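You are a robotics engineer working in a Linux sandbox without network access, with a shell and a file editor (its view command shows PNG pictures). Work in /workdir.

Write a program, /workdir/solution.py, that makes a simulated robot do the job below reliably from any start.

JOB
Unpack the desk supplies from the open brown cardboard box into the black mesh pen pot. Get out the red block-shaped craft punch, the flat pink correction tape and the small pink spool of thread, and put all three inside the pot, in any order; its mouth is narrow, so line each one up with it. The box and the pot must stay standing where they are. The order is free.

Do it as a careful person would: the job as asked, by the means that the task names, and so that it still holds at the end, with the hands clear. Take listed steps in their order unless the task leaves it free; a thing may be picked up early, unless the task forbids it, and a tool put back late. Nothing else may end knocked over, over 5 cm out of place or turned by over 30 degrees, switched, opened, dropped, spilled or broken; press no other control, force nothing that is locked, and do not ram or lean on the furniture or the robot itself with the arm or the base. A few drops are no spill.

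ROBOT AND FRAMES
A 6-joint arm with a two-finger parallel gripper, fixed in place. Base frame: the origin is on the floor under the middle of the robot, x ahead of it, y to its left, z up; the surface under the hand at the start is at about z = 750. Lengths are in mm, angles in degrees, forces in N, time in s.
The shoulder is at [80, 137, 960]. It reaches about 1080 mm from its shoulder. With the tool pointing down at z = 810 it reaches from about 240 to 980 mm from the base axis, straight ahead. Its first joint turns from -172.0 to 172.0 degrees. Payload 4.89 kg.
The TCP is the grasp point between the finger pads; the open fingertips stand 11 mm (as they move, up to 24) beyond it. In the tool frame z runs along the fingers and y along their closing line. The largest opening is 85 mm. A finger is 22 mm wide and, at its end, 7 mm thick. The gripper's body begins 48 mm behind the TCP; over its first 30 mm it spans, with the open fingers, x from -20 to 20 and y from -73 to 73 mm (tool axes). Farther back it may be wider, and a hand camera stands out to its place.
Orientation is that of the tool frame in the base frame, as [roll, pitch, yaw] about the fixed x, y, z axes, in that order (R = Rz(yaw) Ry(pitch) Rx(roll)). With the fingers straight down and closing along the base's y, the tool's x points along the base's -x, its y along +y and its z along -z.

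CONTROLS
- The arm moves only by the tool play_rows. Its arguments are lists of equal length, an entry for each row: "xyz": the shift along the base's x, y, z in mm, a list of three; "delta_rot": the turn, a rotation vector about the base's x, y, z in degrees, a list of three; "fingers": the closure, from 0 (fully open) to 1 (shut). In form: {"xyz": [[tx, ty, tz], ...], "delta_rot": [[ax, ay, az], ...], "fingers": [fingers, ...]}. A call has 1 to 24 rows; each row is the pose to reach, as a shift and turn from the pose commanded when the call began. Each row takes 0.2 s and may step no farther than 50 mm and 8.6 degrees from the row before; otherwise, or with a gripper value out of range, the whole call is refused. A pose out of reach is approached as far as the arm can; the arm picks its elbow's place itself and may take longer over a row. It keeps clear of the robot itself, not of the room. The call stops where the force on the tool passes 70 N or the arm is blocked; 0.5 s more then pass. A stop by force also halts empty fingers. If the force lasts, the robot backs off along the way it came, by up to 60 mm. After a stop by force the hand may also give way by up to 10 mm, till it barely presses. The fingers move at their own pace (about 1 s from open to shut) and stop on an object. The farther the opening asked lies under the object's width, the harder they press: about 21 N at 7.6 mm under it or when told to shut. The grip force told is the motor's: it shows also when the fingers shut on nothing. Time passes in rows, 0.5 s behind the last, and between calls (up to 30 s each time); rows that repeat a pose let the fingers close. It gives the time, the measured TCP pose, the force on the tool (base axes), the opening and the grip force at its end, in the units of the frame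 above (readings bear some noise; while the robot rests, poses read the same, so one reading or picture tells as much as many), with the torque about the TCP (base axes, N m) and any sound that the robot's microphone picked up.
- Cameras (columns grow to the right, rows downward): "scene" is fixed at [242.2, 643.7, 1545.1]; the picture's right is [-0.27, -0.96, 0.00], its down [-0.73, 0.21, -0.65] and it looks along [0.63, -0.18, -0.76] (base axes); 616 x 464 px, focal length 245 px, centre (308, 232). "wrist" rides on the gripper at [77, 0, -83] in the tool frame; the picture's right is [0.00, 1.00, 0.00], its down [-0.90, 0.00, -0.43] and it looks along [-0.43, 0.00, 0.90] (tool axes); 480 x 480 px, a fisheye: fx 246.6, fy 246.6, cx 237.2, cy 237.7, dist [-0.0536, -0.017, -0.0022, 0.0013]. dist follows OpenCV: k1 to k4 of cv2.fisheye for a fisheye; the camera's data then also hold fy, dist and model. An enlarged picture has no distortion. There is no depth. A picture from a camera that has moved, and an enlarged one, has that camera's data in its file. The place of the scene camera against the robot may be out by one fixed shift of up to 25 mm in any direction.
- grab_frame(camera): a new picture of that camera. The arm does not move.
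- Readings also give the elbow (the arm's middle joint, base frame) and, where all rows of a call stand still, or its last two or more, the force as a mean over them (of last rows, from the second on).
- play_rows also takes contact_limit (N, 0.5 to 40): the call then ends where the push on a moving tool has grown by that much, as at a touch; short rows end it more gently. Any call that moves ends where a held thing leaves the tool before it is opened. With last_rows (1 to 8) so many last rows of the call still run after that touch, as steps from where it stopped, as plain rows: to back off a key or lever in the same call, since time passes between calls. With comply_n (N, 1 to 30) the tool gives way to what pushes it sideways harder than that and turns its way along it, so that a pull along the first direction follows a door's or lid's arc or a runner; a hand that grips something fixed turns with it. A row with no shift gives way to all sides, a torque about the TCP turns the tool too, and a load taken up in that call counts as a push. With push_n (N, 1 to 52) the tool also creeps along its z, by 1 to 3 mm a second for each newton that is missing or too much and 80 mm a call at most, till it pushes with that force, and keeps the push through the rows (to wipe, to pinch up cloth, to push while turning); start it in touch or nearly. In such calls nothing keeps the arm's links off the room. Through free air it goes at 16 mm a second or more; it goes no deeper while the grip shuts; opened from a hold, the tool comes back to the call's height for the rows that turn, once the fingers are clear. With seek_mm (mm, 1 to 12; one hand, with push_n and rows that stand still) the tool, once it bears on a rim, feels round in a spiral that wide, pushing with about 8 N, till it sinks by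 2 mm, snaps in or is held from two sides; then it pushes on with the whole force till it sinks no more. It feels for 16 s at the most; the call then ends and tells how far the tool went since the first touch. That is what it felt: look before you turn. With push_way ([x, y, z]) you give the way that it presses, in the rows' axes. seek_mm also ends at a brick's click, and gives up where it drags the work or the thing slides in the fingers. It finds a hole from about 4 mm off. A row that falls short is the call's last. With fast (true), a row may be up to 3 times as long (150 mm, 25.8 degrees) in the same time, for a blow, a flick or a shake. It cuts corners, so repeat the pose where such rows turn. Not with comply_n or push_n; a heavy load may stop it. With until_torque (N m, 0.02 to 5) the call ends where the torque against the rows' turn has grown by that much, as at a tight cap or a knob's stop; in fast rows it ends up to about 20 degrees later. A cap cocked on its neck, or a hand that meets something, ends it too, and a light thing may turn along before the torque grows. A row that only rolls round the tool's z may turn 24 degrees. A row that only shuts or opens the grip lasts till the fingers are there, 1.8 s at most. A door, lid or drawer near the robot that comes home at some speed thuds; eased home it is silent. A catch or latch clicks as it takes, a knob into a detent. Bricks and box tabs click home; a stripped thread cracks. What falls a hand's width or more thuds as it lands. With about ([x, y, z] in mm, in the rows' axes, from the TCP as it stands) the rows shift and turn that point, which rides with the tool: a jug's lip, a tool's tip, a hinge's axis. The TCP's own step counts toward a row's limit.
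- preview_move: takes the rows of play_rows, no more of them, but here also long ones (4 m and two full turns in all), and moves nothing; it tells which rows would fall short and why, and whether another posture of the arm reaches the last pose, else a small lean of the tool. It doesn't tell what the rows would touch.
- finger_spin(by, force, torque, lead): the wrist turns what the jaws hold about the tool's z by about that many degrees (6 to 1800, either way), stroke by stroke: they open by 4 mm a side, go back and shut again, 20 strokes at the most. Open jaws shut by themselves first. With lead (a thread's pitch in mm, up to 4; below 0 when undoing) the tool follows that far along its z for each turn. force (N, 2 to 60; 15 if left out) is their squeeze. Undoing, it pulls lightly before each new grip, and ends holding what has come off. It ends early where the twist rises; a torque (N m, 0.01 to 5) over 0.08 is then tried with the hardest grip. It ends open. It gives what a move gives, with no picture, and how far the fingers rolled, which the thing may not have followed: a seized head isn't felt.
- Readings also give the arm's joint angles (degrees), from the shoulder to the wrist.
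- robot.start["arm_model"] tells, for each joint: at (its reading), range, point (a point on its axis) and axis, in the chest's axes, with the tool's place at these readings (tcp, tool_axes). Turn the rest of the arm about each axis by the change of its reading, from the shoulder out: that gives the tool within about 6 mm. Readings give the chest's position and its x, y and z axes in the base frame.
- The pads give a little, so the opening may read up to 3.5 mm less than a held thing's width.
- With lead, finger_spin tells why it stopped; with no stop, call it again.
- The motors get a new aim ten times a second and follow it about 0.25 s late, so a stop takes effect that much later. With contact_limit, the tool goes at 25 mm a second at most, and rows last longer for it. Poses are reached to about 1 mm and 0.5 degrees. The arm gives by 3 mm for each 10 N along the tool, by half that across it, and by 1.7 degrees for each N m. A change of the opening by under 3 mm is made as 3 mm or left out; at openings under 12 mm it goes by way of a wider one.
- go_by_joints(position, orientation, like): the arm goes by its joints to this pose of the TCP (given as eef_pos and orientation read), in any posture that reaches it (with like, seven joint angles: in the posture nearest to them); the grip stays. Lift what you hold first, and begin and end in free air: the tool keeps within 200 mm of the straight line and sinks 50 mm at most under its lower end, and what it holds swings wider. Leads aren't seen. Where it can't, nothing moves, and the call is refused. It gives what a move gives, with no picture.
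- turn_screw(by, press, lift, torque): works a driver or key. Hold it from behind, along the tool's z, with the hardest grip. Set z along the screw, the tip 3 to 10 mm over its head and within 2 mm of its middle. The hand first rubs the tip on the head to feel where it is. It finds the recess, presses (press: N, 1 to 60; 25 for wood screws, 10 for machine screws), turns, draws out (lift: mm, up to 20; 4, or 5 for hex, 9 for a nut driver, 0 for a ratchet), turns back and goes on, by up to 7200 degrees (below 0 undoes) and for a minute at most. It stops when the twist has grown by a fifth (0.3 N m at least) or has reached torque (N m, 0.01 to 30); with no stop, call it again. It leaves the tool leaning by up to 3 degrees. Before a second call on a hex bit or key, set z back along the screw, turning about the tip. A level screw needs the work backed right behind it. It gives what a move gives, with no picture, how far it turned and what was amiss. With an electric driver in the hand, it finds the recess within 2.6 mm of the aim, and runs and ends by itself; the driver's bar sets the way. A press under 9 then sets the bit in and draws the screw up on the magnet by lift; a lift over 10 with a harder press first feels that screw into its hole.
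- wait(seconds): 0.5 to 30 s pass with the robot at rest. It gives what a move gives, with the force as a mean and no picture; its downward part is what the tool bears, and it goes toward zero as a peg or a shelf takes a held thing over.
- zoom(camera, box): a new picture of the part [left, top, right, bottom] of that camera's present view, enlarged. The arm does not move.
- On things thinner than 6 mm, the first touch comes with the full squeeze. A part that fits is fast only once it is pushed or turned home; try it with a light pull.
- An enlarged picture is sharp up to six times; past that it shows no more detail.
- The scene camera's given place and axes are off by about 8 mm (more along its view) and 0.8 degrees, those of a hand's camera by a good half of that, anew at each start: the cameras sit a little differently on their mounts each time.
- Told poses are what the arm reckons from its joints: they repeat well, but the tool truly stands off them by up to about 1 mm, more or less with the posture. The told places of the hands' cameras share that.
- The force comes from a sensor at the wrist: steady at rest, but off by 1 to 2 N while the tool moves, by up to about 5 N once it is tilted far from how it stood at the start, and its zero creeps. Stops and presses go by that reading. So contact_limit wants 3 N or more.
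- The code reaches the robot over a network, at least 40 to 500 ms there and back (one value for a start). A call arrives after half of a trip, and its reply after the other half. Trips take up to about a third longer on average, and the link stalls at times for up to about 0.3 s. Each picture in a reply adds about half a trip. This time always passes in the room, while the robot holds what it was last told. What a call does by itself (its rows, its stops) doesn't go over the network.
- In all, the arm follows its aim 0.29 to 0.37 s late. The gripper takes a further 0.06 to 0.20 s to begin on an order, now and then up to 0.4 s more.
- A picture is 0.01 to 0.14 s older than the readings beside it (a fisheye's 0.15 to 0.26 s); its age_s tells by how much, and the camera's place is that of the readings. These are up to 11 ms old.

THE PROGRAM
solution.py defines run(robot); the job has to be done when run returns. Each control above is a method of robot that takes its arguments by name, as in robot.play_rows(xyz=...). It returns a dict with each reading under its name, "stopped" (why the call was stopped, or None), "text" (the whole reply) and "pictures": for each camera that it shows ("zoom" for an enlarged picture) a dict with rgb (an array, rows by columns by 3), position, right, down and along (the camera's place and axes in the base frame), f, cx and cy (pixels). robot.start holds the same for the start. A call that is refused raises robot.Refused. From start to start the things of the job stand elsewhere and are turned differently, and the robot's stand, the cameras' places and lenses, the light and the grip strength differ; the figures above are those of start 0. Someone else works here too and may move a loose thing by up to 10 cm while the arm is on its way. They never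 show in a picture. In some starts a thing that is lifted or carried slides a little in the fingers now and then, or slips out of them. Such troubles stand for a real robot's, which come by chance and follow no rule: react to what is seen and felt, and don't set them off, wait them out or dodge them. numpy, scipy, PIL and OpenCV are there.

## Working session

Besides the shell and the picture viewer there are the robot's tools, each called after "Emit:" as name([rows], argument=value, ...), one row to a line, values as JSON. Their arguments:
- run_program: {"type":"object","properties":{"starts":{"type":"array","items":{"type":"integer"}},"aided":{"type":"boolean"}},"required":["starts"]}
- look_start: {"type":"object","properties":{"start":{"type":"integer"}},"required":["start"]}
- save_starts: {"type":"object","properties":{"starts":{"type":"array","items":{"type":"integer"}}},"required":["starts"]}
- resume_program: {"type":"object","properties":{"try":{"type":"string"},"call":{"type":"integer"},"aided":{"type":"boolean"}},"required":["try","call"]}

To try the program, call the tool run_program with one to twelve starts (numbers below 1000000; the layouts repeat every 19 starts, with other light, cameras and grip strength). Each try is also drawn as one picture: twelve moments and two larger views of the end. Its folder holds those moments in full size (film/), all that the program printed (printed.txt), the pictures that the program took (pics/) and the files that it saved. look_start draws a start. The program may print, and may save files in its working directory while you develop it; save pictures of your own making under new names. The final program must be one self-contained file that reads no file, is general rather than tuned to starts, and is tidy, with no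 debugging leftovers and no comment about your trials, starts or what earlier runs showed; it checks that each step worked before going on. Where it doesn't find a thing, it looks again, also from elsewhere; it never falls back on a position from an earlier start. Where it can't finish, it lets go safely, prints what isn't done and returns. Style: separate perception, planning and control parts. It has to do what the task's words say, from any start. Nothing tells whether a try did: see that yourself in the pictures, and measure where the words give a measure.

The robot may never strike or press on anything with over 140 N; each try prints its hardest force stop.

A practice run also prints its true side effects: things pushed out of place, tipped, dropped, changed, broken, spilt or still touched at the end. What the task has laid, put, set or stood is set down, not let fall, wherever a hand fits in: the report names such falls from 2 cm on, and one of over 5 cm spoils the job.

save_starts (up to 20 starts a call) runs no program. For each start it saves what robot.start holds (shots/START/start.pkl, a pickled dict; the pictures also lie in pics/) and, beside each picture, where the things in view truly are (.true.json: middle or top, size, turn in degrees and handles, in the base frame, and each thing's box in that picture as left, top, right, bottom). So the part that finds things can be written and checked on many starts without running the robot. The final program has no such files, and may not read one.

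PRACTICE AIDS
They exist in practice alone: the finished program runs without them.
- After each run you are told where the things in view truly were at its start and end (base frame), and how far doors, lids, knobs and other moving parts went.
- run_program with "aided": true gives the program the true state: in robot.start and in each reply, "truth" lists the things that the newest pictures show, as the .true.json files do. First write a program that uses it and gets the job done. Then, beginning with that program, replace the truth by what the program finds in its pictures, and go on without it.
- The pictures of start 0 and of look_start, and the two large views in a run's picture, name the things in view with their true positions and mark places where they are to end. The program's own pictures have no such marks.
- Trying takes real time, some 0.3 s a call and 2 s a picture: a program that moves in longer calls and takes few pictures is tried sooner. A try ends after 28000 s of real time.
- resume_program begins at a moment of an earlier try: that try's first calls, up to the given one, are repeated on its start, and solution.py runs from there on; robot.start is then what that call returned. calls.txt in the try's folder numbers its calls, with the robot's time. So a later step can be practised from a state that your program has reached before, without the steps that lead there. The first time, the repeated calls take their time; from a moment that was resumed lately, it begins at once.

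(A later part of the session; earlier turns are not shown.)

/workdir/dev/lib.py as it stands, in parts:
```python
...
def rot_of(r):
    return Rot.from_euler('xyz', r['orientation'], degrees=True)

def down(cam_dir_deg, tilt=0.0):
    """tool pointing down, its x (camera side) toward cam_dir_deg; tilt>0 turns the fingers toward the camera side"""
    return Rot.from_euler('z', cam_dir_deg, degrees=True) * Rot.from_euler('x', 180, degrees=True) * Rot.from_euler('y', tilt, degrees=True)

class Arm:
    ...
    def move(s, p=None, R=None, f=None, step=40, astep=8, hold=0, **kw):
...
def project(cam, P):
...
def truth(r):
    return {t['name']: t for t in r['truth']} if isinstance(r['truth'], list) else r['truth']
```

```bash
cd /workdir; ls runs/002_start2 runs/002_start2/pics runs/002_start2/film; cat runs/002_start2/calls.txt | cut -c1-200; cat > dev/mont.py <<'EOF'
import sys
from PIL import Image
def mont(files,out,cols=4,size=None):
    ims=[Image.open(f).convert('RGB') for f in files]
    if size: ims=[i.resize((size,int(size*i.height/i.width)),Image.LANCZOS) for i in ims]
    w=max(i.width for i in ims);h=max(i.height for i in ims)
    cols=min(cols,len(ims))
    M=Image.new('RGB',(w*cols,h*((len(ims)+cols-1)//cols)))
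    for j,i in enumerate(ims): M.paste(i,((j%cols)*w,(j//cols)*h))
    M.save(out)
if __name__=='__main__':
    mont(sys.argv[4:],sys.argv[1],int(sys.argv[2]),int(sys.argv[3]))
EOF
python3 dev/mont.py /tmp/a.png 4 0 $(ls runs/002_start2/pics/*.png | grep -v 000_ | head -11)
```

```text
runs/002_start2:
calls.txt
film
film.png
pics
printed.txt
solution.py

runs/002_start2/film:
00_0s.png
01_0s.png
02_6s.png
03_6s.png
04_13s.png
05_13s.png
06_18s.png
07_18s.png
08_24s.png
09_24s.png
10_24s.png
11_24s.png

runs/002_start2/pics:
000_scene.json
000_scene.png
000_wrist.json
000_wrist.png
002_wrist.json
002_wrist.png
003_zoom.json
003_zoom.png
004_zoom.json
004_zoom.png
005_zoom.json
005_zoom.png
008_wrist.json
008_wrist.png
009_zoom.json
009_zoom.png
010_zoom.json
010_zoom.png
011_zoom.json
011_zoom.png
013_wrist.json
013_wrist.png
014_zoom.json
014_zoom.png
015_zoom.json
015_zoom.png
018_zoom.json
018_zoom.png
020_zoom.json
020_zoom.png
023_zoom.json
023_zoom.png
025_zoom.json
025_zoom.png
028_zoom.json
028_zoom.png
1 2.5 s play_rows
2 2.5 s grab_frame
3 2.6 s zoom
4 2.8 s zoom
5 2.9 s zoom
6 6.0 s play_rows
7 6.0 s grab_frame
8 6.1 s zoom
9 6.2 s zoom
10 6.3 s zoom
11 9.4 s play_rows
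12 9.5 s grab_frame
13 9.6 s zoom
14 9.7 s zoom
15 12.6 s play_rows
16 12.7 s zoom
17 15.0 s play_rows
18 15.0 s zoom
19 17.9 s play_rows
20 18.0 s zoom
21 21.7 s play_rows
22 21.8 s zoom
23 24.1 s play_rows
24 24.2 s zoom
```

View /tmp/a.png

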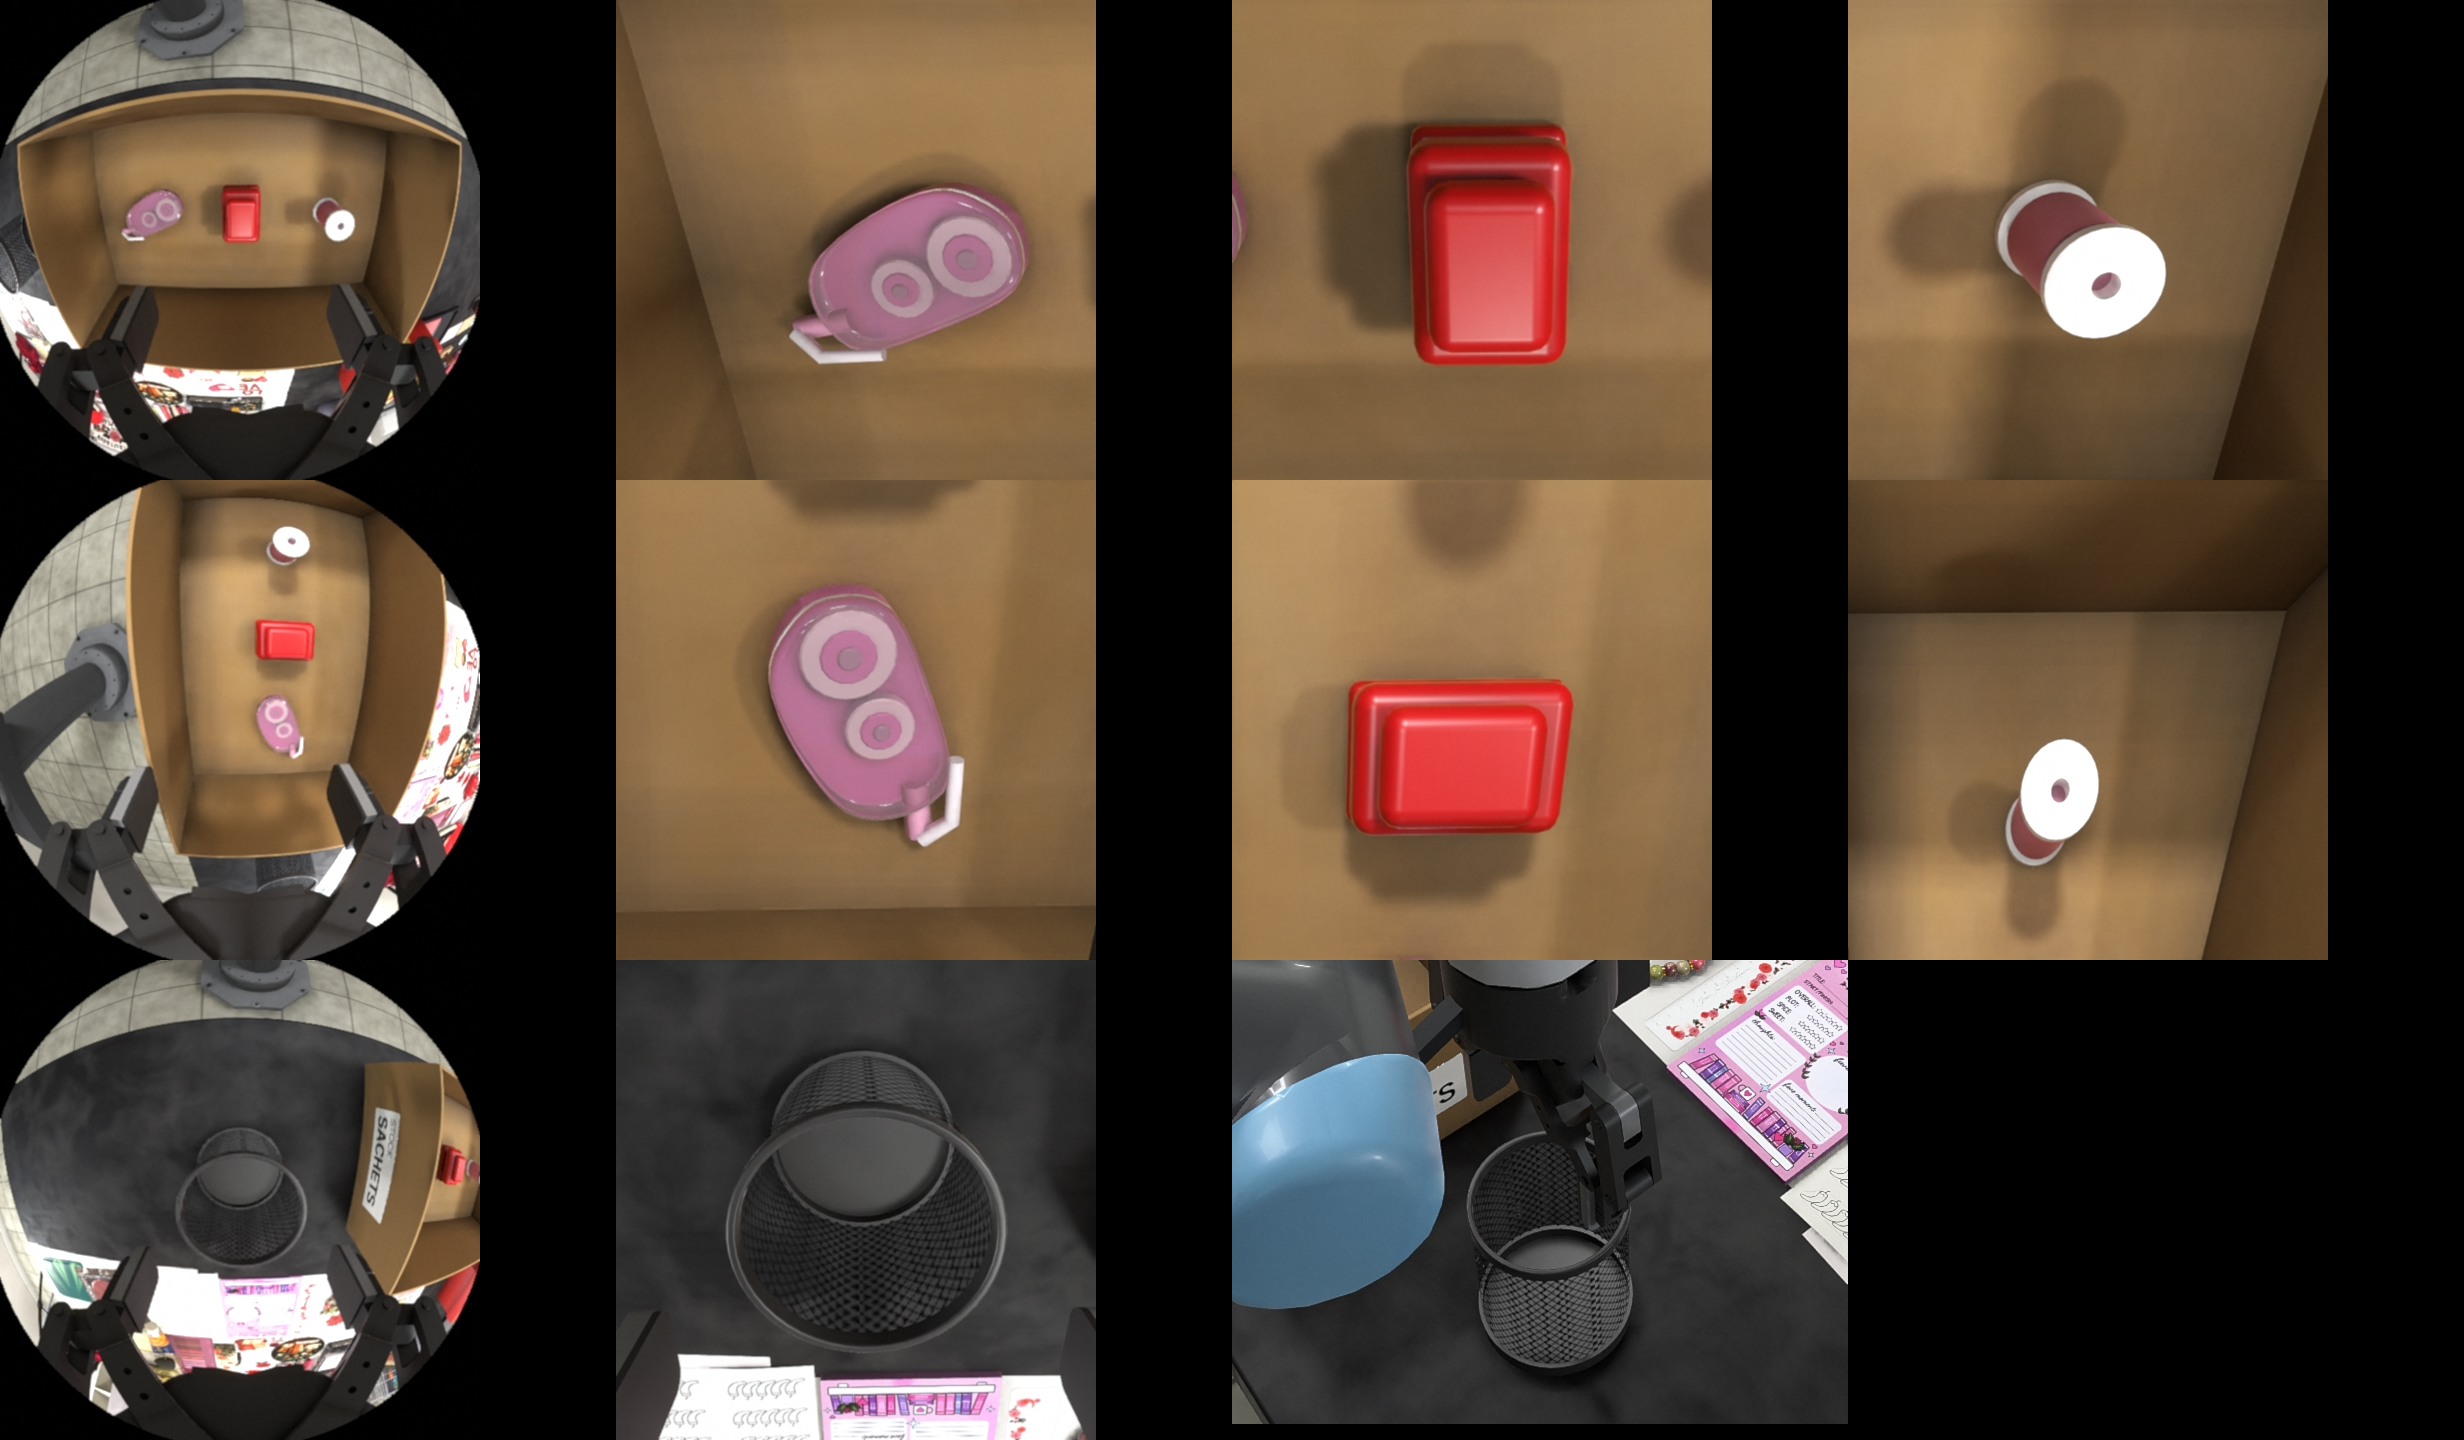

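```bash
cd /workdir; python3 dev/mont.py /tmp/a.png 3 0 $(ls runs/002_start2/pics/*.png | tail -5); cat runs/002_start2/pics/014_zoom.json
```

```text
{"position": [583.6, -82.2, 982.5], "right": [-0.0033, 1.0, -0.0], "down": [0.9017, 0.003, 0.4324], "along": [0.4324, 0.0014, -0.9017], "f": 511.4, "cx": 240.4, "cy": 241.8, "age_s": 0.223}
```

View /tmp/a.png

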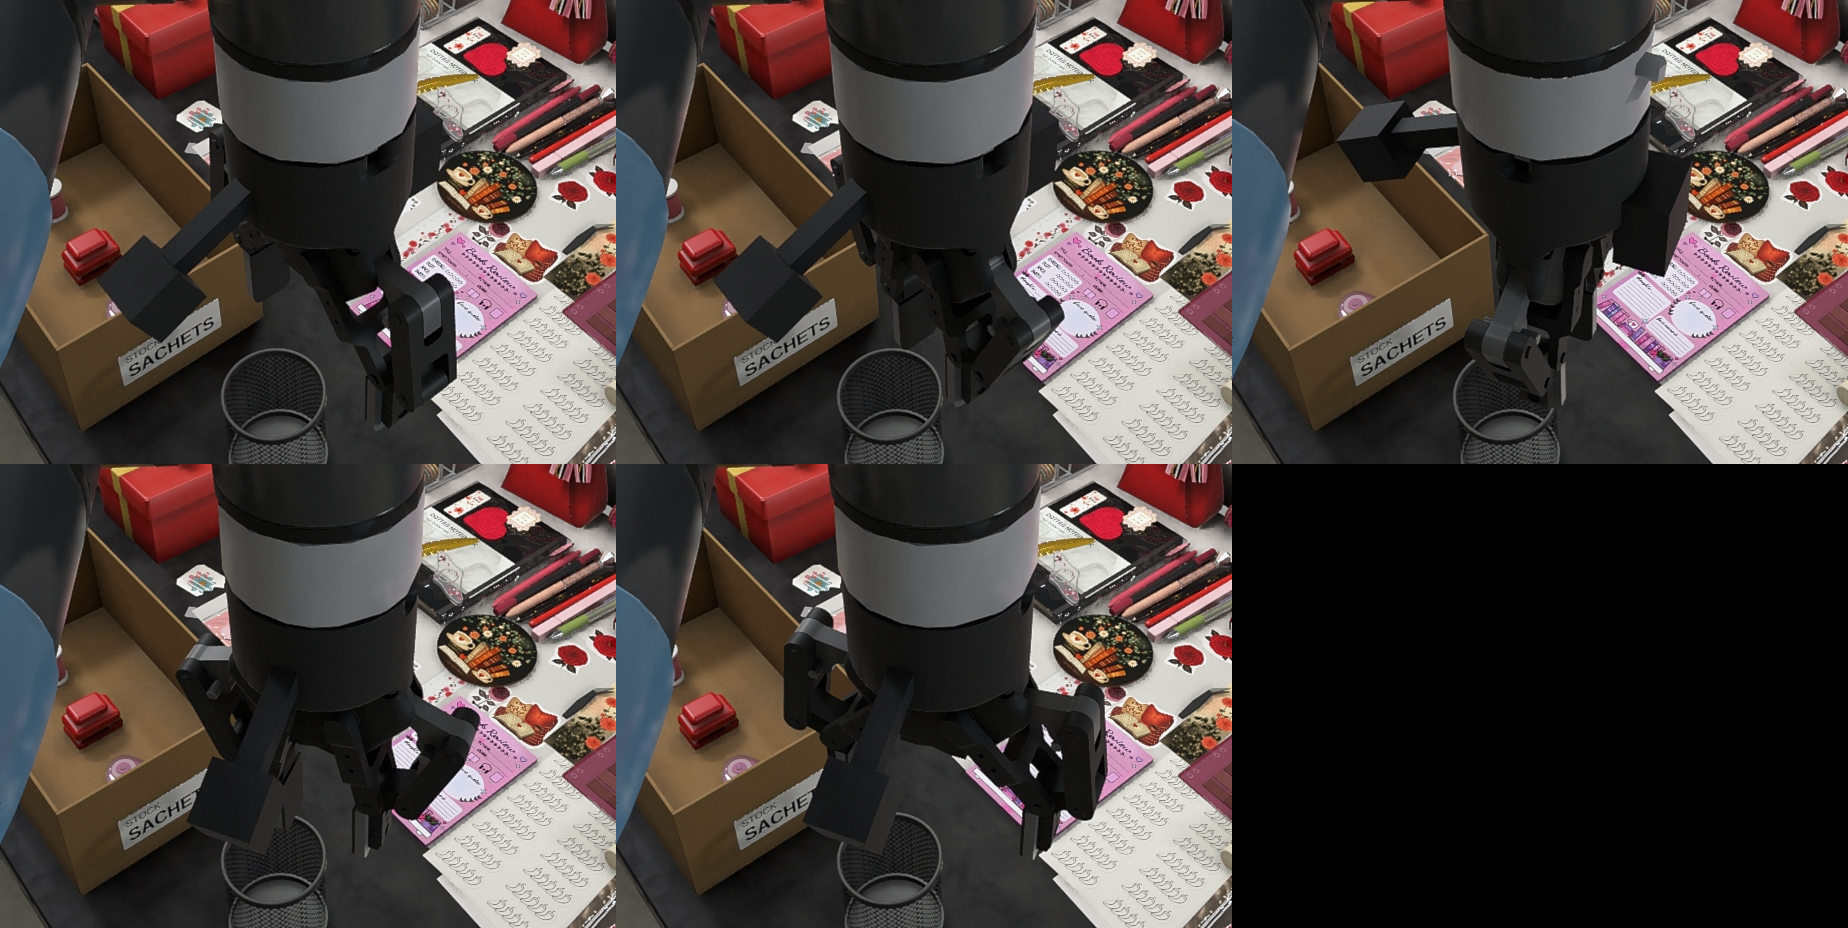

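View /workdir/runs/002_start2/film.png

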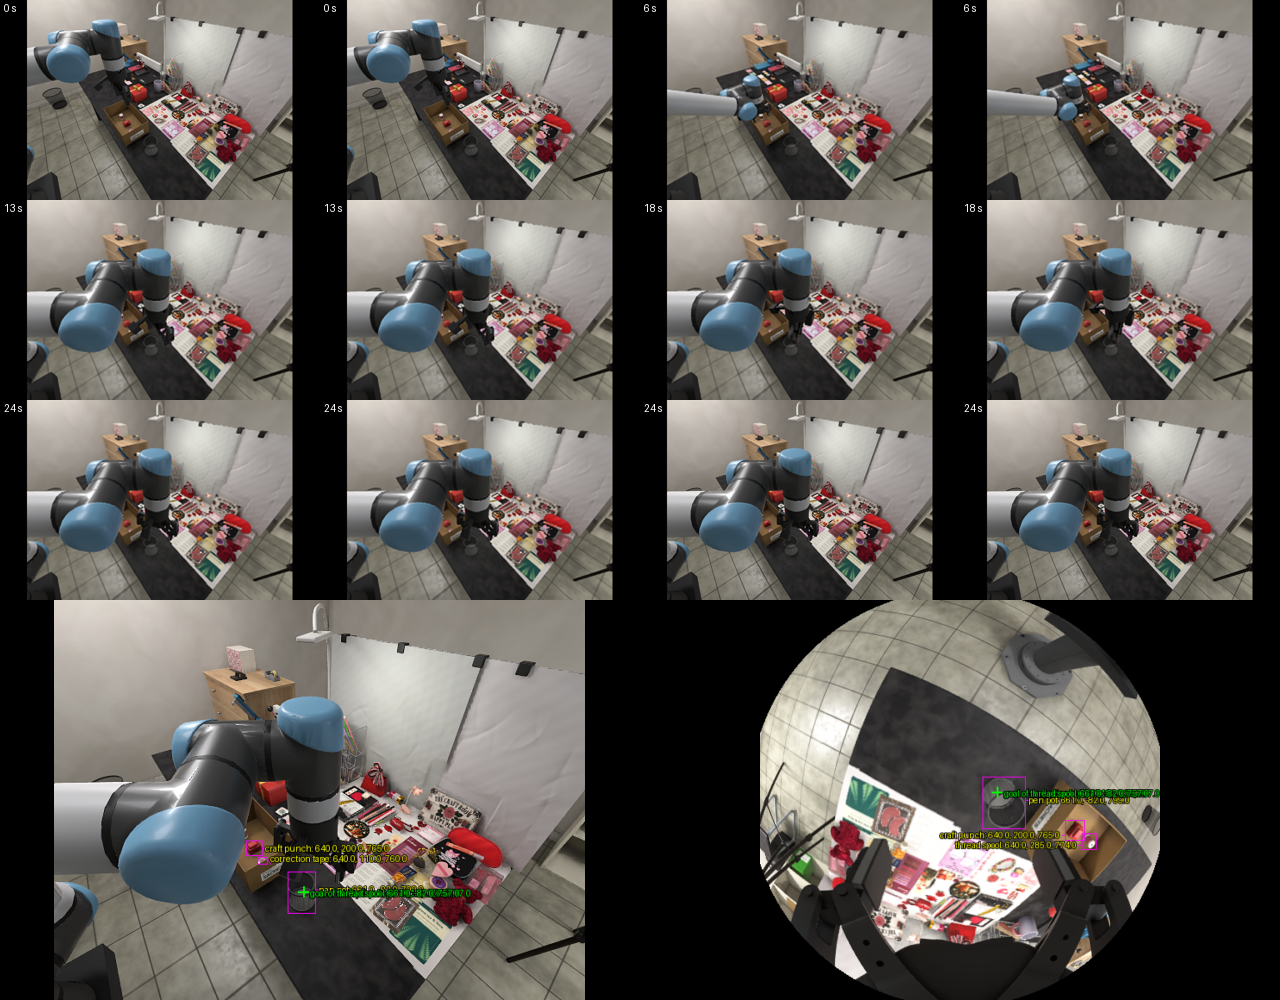

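```bash
cd /workdir && cat > dev/e2.py <<'EOF'
def zoom_at(robot, cam, name, P, half):
    u = project(cam, P)[0]
    return robot.zoom(camera=name, box=[int(u[0]-half*4/3), int(u[1]-half), int(u[0]+half*4/3), int(u[1]+half)])

def run(robot):
    a = Arm(robot)
    sc = robot.start['pictures']['scene']
    C = sc['position']
    P = np.array([760,-150,1200.])
    v = P-C; v/=np.linalg.norm(v)
    z = np.array([0,0,-1.]); z -= v*(z@v); z/=np.linalg.norm(z)
    log=[]
    for name,x,fs in (('x',v,(0,0.45,0.6,0.7,0.85)),('y',np.cross(v,z),(0.6,)),):
        for sgn in (1,-1):
            R = Rot.from_matrix(np.stack([sgn*x,np.cross(z,sgn*x),z],1))
            d=P-a.p; rv=(R*a.R.inv()).as_rotvec(degrees=True)
            print(name,sgn,rv,robot.preview_move(xyz=[d.tolist()],delta_rot=[rv.tolist()],fingers=[0])['text'])
    R = Rot.from_matrix(np.stack([-v,np.cross(z,-v),z],1))
    for f in (0,0.55,0.68,0.85):
        a.move(P, R, f=f, hold=4)
        zz=zoom_at(robot, sc, 'scene', a.p-z*45, 60)
        print(a.last['grip_width'], a.last['eef_pos'], a.last['orientation'])
        log.append((a.last,zz))
    x=np.cross(v,z)
    if x[0]>0: x=-x
    R = Rot.from_matrix(np.stack([x,np.cross(z,x),z],1))
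    a.move(P, R, f=0.6, hold=4)
    zz=zoom_at(robot, sc, 'scene', a.p-z*70, 70)
    log.append((a.last,zz))
    pickle.dump(log,open('log.pkl','wb'))
EOF
cat dev/lib.py dev/e2.py > solution.py
```

```text
(no output)
```

Emit:
run_program(starts=[2], aided=true)

```text
start 2: the program ran to its end; ended at 13 s after 14 calls; force stops 0; side effects: none; picture: runs/003_start2/film.png
truly, at the start (base frame, mm): correction tape middle [640.0, 110.0, 760.0], turned -90.0 degrees; pen pot middle [661.0, -82.0, 799.0], turned 42.0 degrees; craft punch middle [640.0, 200.0, 765.0], turned -90.0 degrees; thread spool middle [640.0, 285.0, 774.0], turned -90.0 degrees; sachets stock box middle [640.0, 200.0, 808.0], turned 0.0 degrees; punch button middle [638.0, 200.0, 785.0], slid to -0.0 (shut 0.0, open 6.0)
truly, at the end (base frame, mm): correction tape middle [640.0, 110.0, 760.0], turned -90.0 degrees; pen pot middle [661.0, -82.0, 799.0], turned 42.0 degrees; craft punch middle [640.0, 200.0, 765.0], turned -90.0 degrees; thread spool middle [640.0, 285.0, 774.0], turned -90.0 degrees
truly, parts that move: punch button slides from 0 (shut) to 6 (open) mm: -0 at the start, -0 to -0 on the way, -0 at the end
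x 1 [ -42.80174636  -17.21263805 -130.55832569] would fall short: row 1 (row 1: joint 3 at its end (1 is at the shoulder); short by 18.0 mm and 10.0 degrees; no clear posture reaches the last pose from here; it does with the tool turned by [2.0, -27.0, 13.0] degrees about the base axes)
x -1 [-13.87095653  34.49216567  42.31063015] would fall short: row 1 (row 1: joint 3 at its end (1 is at the shoulder); short by 34.0 mm and 8.0 degrees; no clear posture reaches the last pose from here; it does with the tool turned by [-17.0, -17.0, 18.0] degrees about the base axes)
y 1 [-34.28894808  14.62022172 -44.59611654] would fall short: row 1 (row 1: joint 3 at its end (1 is at the shoulder); short by 23.0 mm and 6.0 degrees; no clear posture reaches the last pose from here; it does with the tool turned by [2.0, -27.0, 13.0] degrees about the base axes)
y -1 [ 17.93832304  42.07092335 128.32909355] would fall short: row 1 (row 1: joint 3 at its end (1 is at the shoulder); short by 60.0 mm and 35.0 degrees; no clear posture reaches the last pose from here; it does with the tool turned by [2.0, -27.0, 13.0] degrees about the base axes)
85.3 [734.2, -129.2, 1195.3] [-177.8, -30.9, -143.3]
38.3 [733.9, -129.2, 1194.8] [-177.9, -31.1, -143.3]
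27.3 [733.9, -129.2, 1194.8] [-177.9, -31.1, -143.3]
12.5 [733.9, -129.2, 1194.8] [-177.9, -31.1, -143.3]
```

```bash
cd /workdir; cat > dev/prof.py <<'EOF'
import sys; sys.path.insert(0,'dev')
from lib import *
log=pickle.load(open('runs/003_start2/log.pkl','rb'))
outs=[]
for i,(r,z) in enumerate(log):
    cam=z['pictures']['zoom']; R=rot_of(r).as_matrix(); p=np.array(r['eef_pos'])
    s=3.0
    a=np.arange(-120,120,1/s); b=np.arange(-170,50,1/s)
    A,B=np.meshgrid(a,b)
    ax=R[:,1] if i<4 else R[:,0]
    P=p+A[...,None]*ax+B[...,None]*R[:,2]
    uv=project(cam,P.reshape(-1,3)).reshape(A.shape+(2,)).astype(np.float32)
    im=cv2.remap(cam['rgb'],uv[...,0],uv[...,1],cv2.INTER_CUBIC)
    im=(255*(im/255.)**0.5).astype(np.uint8)
    for t in range(-120,120,10):
        c=(255,0,0) if t==0 else (0,200,200)
        for u in range(-170,50,10):
            cv2.circle(im,(int((t+120)*s),int((u+170)*s)),1,(255,0,0) if t%50==0 or u%50==0 else (0,255,255),-1)
    outs.append(im)
outs.append(outs[0]*0)
cv2.imwrite('/tmp/a.png',np.vstack([np.hstack(outs[:3]),np.hstack(outs[3:])])[...,::-1])
EOF
python3 dev/prof.py
```

```text
(no output)
```

View /tmp/a.png

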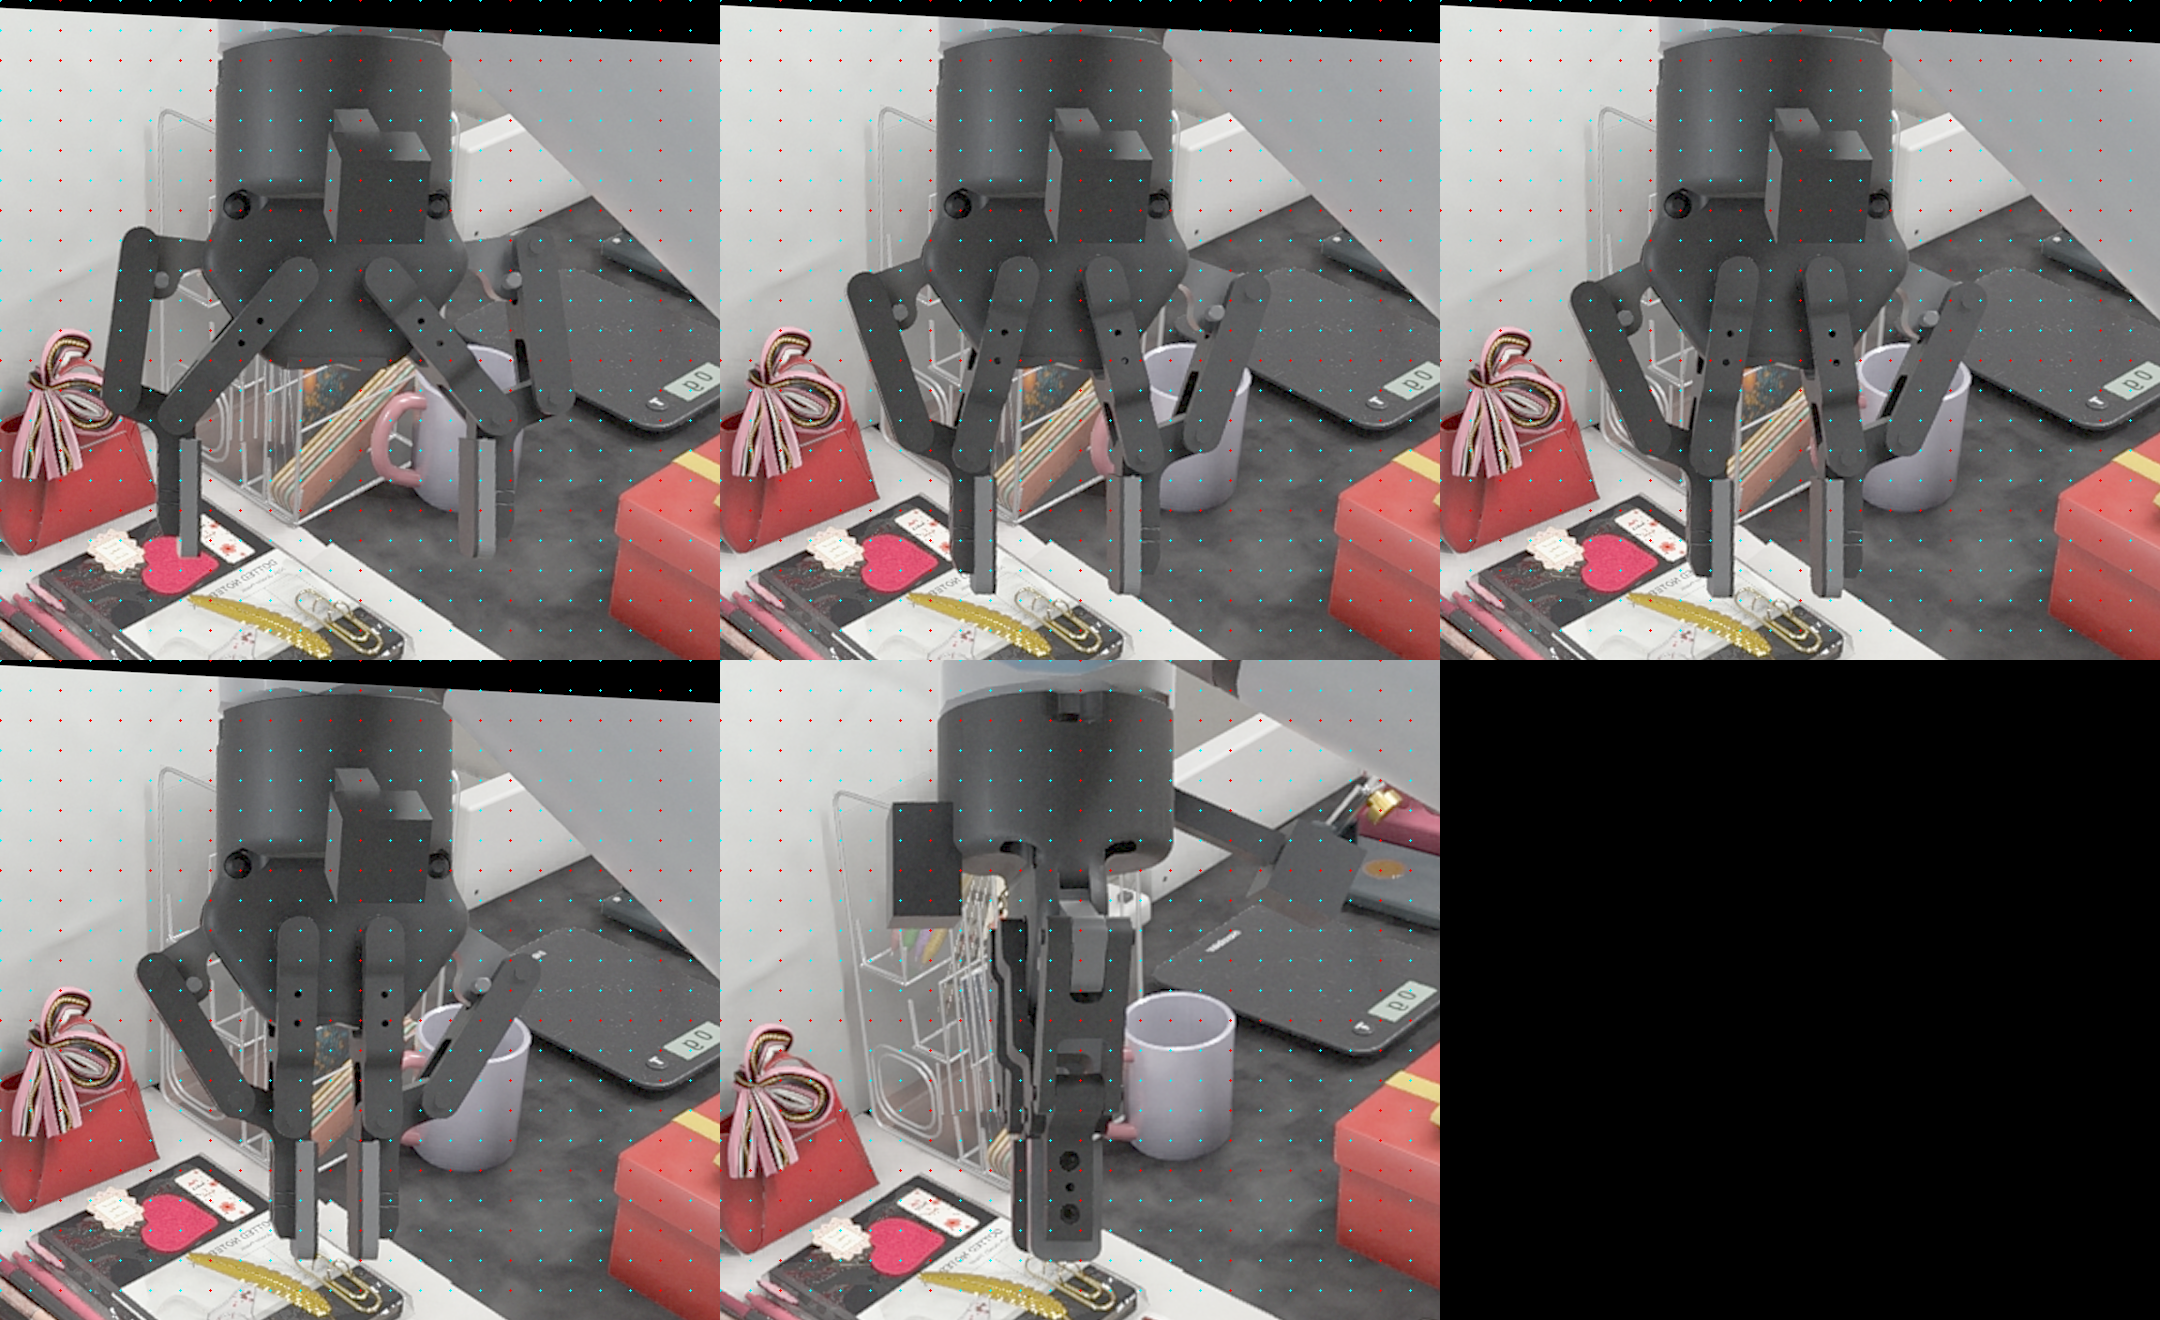

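```bash
cd /workdir; cat > dev/ortho.py <<'EOF'
import sys; sys.path.insert(0,'dev')
from lib import *
def load(path):
    c=json.load(open(path+'.json'))
    for k in ('position','right','down','along','dist'):
        if k in c: c[k]=np.array(c[k])
    c['rgb']=cv2.imread(path+'.png')[...,::-1].copy()
    return c
def ortho(cam,c,z,half=50,s=6,gamma=1.0):
    a=np.arange(-half,half,1/s)
    A,B=np.meshgrid(a,a)  # right = +y, down = +x
    P=np.stack([c[0]+B,c[1]+A,0*A+z],-1)
    uv=project(cam,P.reshape(-1,3)).reshape(A.shape+(2,)).astype(np.float32)
    im=cv2.remap(cam['rgb'],uv[...,0],uv[...,1],cv2.INTER_CUBIC)
    im=(255*(im/255.)**gamma).astype(np.uint8)
    for t in range(-half,half,5):
        for u in range(-half,half,5):
            cv2.circle(im,(int((t+half)*s),int((u+half)*s)),1 if (t%10==0 and u%10==0) else 0,(0,0,255) if t==0 or u==0 else (0,255,255),-1)
    return im
if __name__=='__main__':
    d='runs/002_start2/pics/'
    o=[ortho(load(d+'003_zoom'),(640,110),763),ortho(load(d+'009_zoom'),(640,110),763),ortho(load(d+'014_zoom'),(661,-82),846.5,gamma=.6),
       ortho(load(d+'004_zoom'),(640,200),775),ortho(load(d+'005_zoom'),(640,285),796),ortho(load(d+'014_zoom'),(661,-82),757,gamma=.6)]
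    cv2.imwrite('/tmp/a.png',np.vstack([np.hstack(o[:3]),np.hstack(o[3:])])[...,::-1])
EOF
python3 dev/ortho.py
cat > dev/e3.py <<'EOF'
def run(robot):
    a = Arm(robot)
    c=np.array([661,-82.])
    a.move([*c,900], down(180))
    for w in (10,20,30,34,38,42,46):
        a.move([*c,880], f=1-w/85., hold=4)
        o=a.move([*c,790], step=4, contact_limit=3)
        print('W',w,o['grip_width'],o['eef_pos'],o['contact_force'],o['torque'])
        if w==30:
            robot.zoom(camera='wrist',box=[140,180,340,380])
        a.move([a.p[0],a.p[1],880])
        g=robot.grab_frame(camera='wrist')
        print(truth(g).get('pen pot'))
        c=np.array(truth(g)['pen pot']['centre'][:2])
EOF
cat dev/lib.py dev/e3.py > solution.py
```

```text
(no output)
```

View /tmp/a.png

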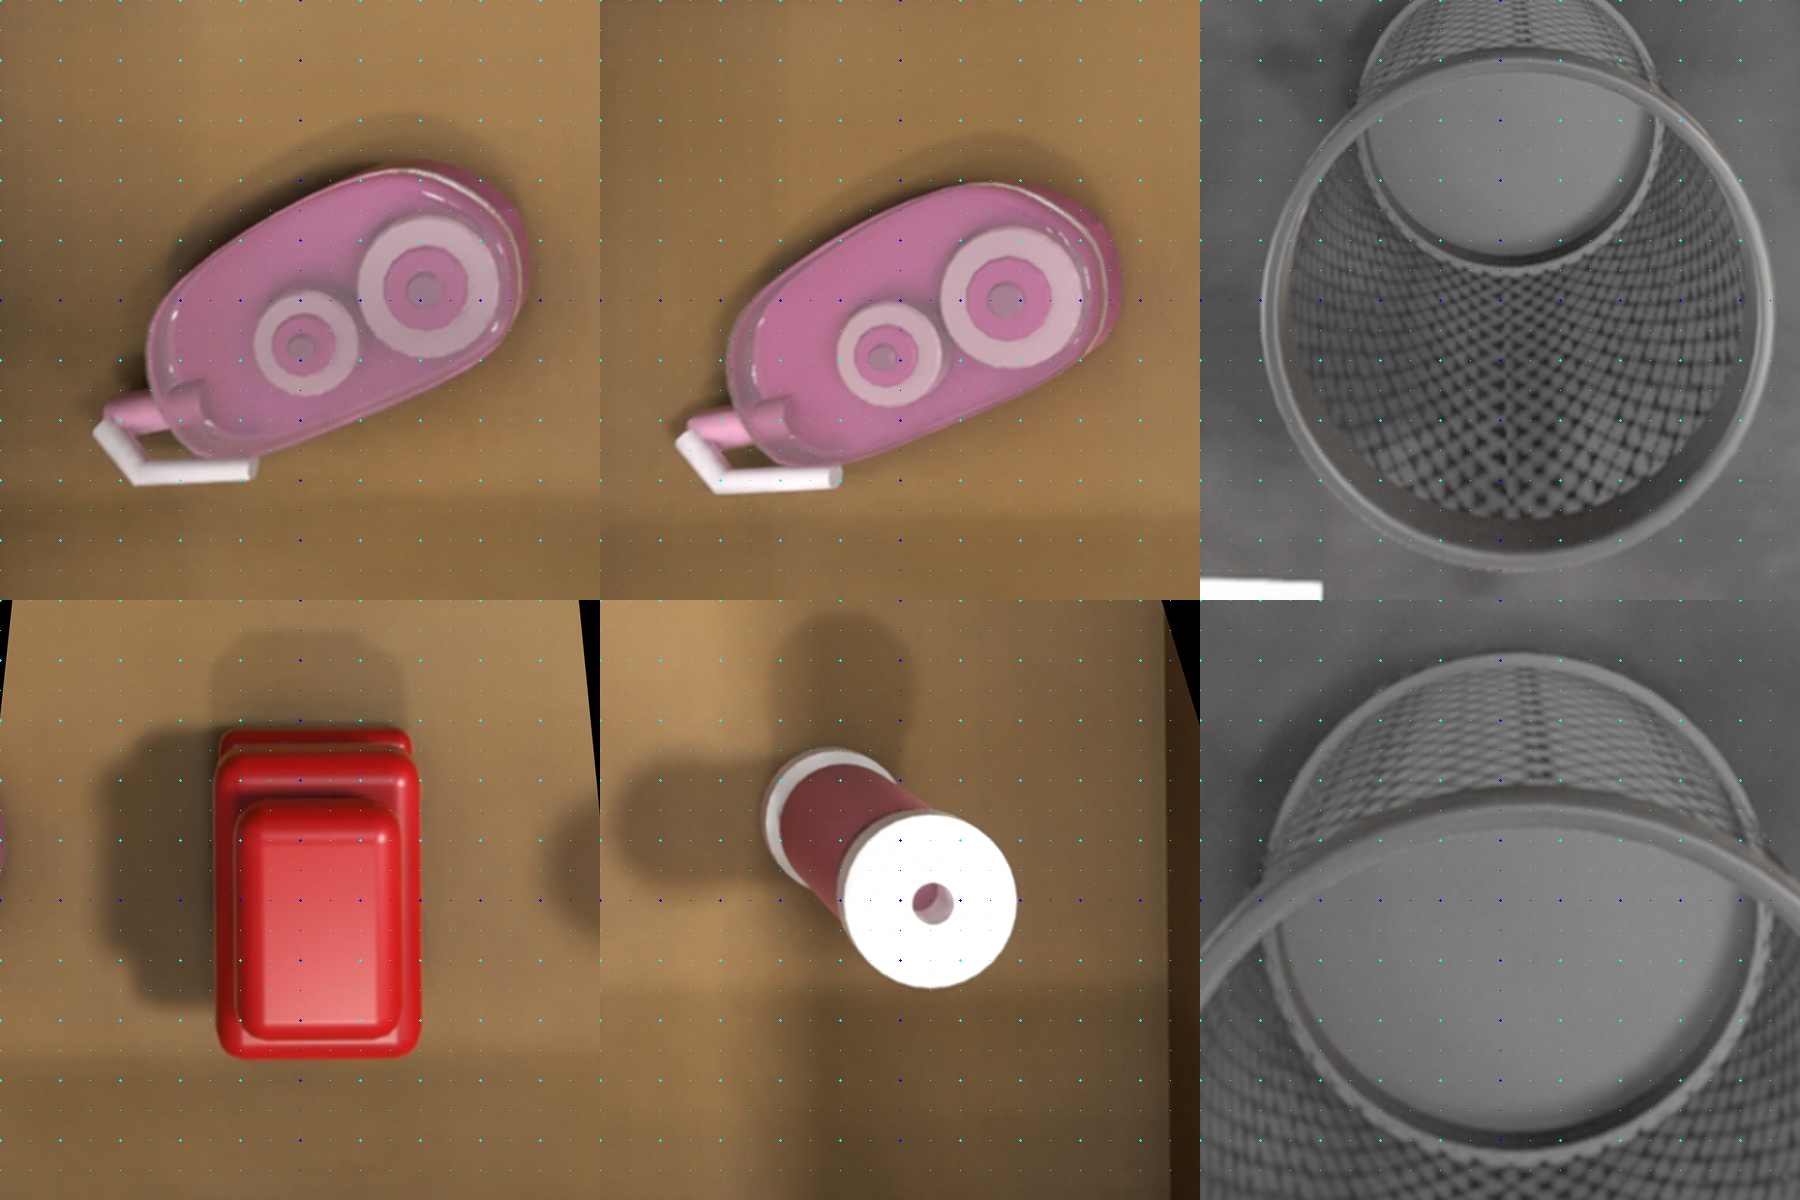

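Emit:
run_program(starts=[2], aided=true)

```text
start 2: the program ran to its end; ended at 46 s after 30 calls; force stops 0; side effects: none; picture: runs/004_start2/film.png
truly, at the start (base frame, mm): correction tape middle [640.0, 110.0, 760.0], turned -90.0 degrees; pen pot middle [661.0, -82.0, 799.0], turned 42.0 degrees; craft punch middle [640.0, 200.0, 765.0], turned -90.0 degrees; thread spool middle [640.0, 285.0, 774.0], turned -90.0 degrees; sachets stock box middle [640.0, 200.0, 808.0], turned 0.0 degrees; punch button middle [638.0, 200.0, 785.0], slid to -0.0 (shut 0.0, open 6.0)
truly, at the end (base frame, mm): pen pot middle [661.0, -82.0, 799.0], turned 43.0 degrees; craft punch middle [640.0, 200.0, 765.0], turned -90.0 degrees; thread spool middle [640.0, 285.0, 774.0], turned -90.0 degrees; review notepad middle [879.0, -52.0, 752.0], turned -89.0 degrees; chilli sticker sheet middle [889.0, -170.0, 750.0], its own corners [[798.0, -110.0, 750.0], [801.0, -233.0, 751.0], [980.0, -230.0, 750.0], [977.0, -106.0, 750.0]], 100% lying open; bead bracelet middle [860.0, 76.0, 755.0], turned -90.0 degrees; flower ruler middle [901.0, 24.0, 751.0], turned -89.0 degrees; sachets stock box middle [640.0, 200.0, 808.0], turned 0.0 degrees; punch button middle [638.0, 200.0, 785.0], slid to -0.0 (shut 0.0, open 6.0); eye patch sachet middle [870.0, -285.0, 754.0], turned -85.0 degrees; tube cap middle [921.0, -225.0, 764.0], turned 87.0 degrees; reading sticker middle [868.0, 144.0, 750.0], turned -90.0 degrees; bouquet sticker middle [926.0, 84.0, 750.0], turned -90.0 degrees; cushion sticker middle [985.0, -62.0, 750.0], turned -90.0 degrees; dark rose sticker middle [979.0, -15.0, 750.0], turned -90.0 degrees; hand cream tube middle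 [977.0, -228.0, 760.0], turned 87.0 degrees
truly, parts that move: punch button slides from 0 (shut) to 6 (open) mm: -0 at the start, -0 to -0 on the way, -0 at the end
1.9, 830.8] [0.4, -0.1, 0.8] [0.04, 0.06, 0.0]
{'name': 'pen pot', 'centre': [661.0, -82.0, 799.0], 'size': [80.0, 80.0, 98.0], 'yaw': 43.0, 'tilt': 0, 'foot_top_z': [750.0, 848.0]}
STOP t: 33.9
eef_pos: [661.0, -81.8, 831.2]
orientation: [179.9, -0.1, 180.0]
contact_force: [0.3, 0.0, 0.8]
torque: [0.01, 0.01, 0.0]
grip_width: 38.0
gripper_force: 0.0
joint angles: [-20.5, 28.0, 0.0, 103.8, 131.8, 89.9, -20.5]
elbow: [250.2, -64.0, 1334.9]
joints allow a turn about the tool's z of: [190.0, -150.0]
chest position: [-0.1, 0.0, 960.2]
chest axes: [[1.0, 0.0, 0.0], [0.0, 1.0, 0.0], [0.0, 0.0, 1.0]]
stopped in row 15: the force on the tool changed by as much as was asked; the commanded pose now lies on the row's line, as far along as the tool got
W 38 38.0 [661.0, -81.8, 831.2] [0.3, 0.0, 0.8] [0.01, 0.01, 0.0]
{'name': 'pen pot', 'centre': [661.0, -82.0, 799.0], 'size': [80.0, 80.0, 98.0], 'yaw': 43.0, 'tilt': 0, 'foot_top_z': [750.0, 848.0]}
STOP t: 40.2
eef_pos: [660.9, -81.9, 831.6]
orientation: [-180.0, -0.1, 180.0]
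contact_force: [0.5, 0.2, 1.1]
torque: [-0.06, 0.07, 0.02]
grip_width: 41.5
gripper_force: 0.1
joint angles: [-20.5, 28.0, 0.0, 103.8, 131.8, 90.0, -20.5]
elbow: [248.8, -63.1, 1334.7]
joints allow a turn about the tool's z of: [190.0, -150.0]
chest position: [-0.1, 0.0, 960.2]
chest axes: [[1.0, 0.0, 0.0], [0.0, 1.0, 0.0], [0.0, 0.0, 1.0]]
stopped in row 15: the force on the tool changed by as much as was asked; the commanded pose now lies on the row's line, as far along as the tool got
W 42 41.5 [660.9, -81.9, 831.6] [0.5, 0.2, 1.1] [-0.06, 0.07, 0.02]
{'name': 'pen pot', 'centre': [661.0, -82.0, 799.0], 'size': [80.0, 80.0, 98.0], 'yaw': 43.0, 'tilt': 0, 'foot_top_z': [750.0, 848.0]}
STOP t: 45.1
eef_pos: [660.6, -81.9, 860.4]
orientation: [-180.0, 0.0, 180.0]
contact_force: [0.1, 0.4, 0.7]
torque: [-0.03, 0.07, 0.01]
grip_width: 46.1
gripper_force: 0.1
joint angles: [-20.5, 25.4, 0.0, 102.5, 127.9, 90.0, -20.5]
elbow: [233.0, -56.9, 1344.0]
joints allow a turn about the tool's z of: [190.0, -150.0]
chest position: [-0.1, 0.0, 960.2]
chest axes: [[1.0, 0.0, 0.0], [0.0, 1.0, 0.0], [0.0, 0.0, 1.0]]
stopped in row 7: the force on the tool changed by as much as was asked; the commanded pose now lies on the row's line, as far along as the tool got
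W 46 46.1 [660.6, -81.9, 860.4] [0.1, 0.4, 0.7] [-0.03, 0.07, 0.01]
{'name': 'pen pot', 'centre': [661.0, -82.0, 799.0], 'size': [80.0, 80.0, 98.0], 'yaw': 43.0, 'tilt': 0, 'foot_top_z': [750.0, 848.0]}
```

```bash
cd /workdir; grep '^W' runs/004_start2/printed.txt; python3 dev/mont.py /tmp/a.png 3 0 $(ls runs/004_start2/pics/*zoom.png)
```

```text
W 10 9.9 [660.9, -82.5, 826.6] [0.0, -0.2, 1.0] [0.06, 0.04, 0.01]
W 20 20.0 [661.3, -81.4, 828.1] [-0.1, 0.1, 0.5] [0.0, -0.01, 0.01]
W 30 29.9 [660.9, -82.4, 829.8] [0.1, 0.1, 0.6] [-0.01, 0.02, 0.03]
W 34 33.9 [661.0, -81.9, 830.8] [0.4, -0.1, 0.8] [0.04, 0.06, 0.0]
W 38 38.0 [661.0, -81.8, 831.2] [0.3, 0.0, 0.8] [0.01, 0.01, 0.0]
W 42 41.5 [660.9, -81.9, 831.6] [0.5, 0.2, 1.1] [-0.06, 0.07, 0.02]
W 46 46.1 [660.6, -81.9, 860.4] [0.1, 0.4, 0.7] [-0.03, 0.07, 0.01]
```

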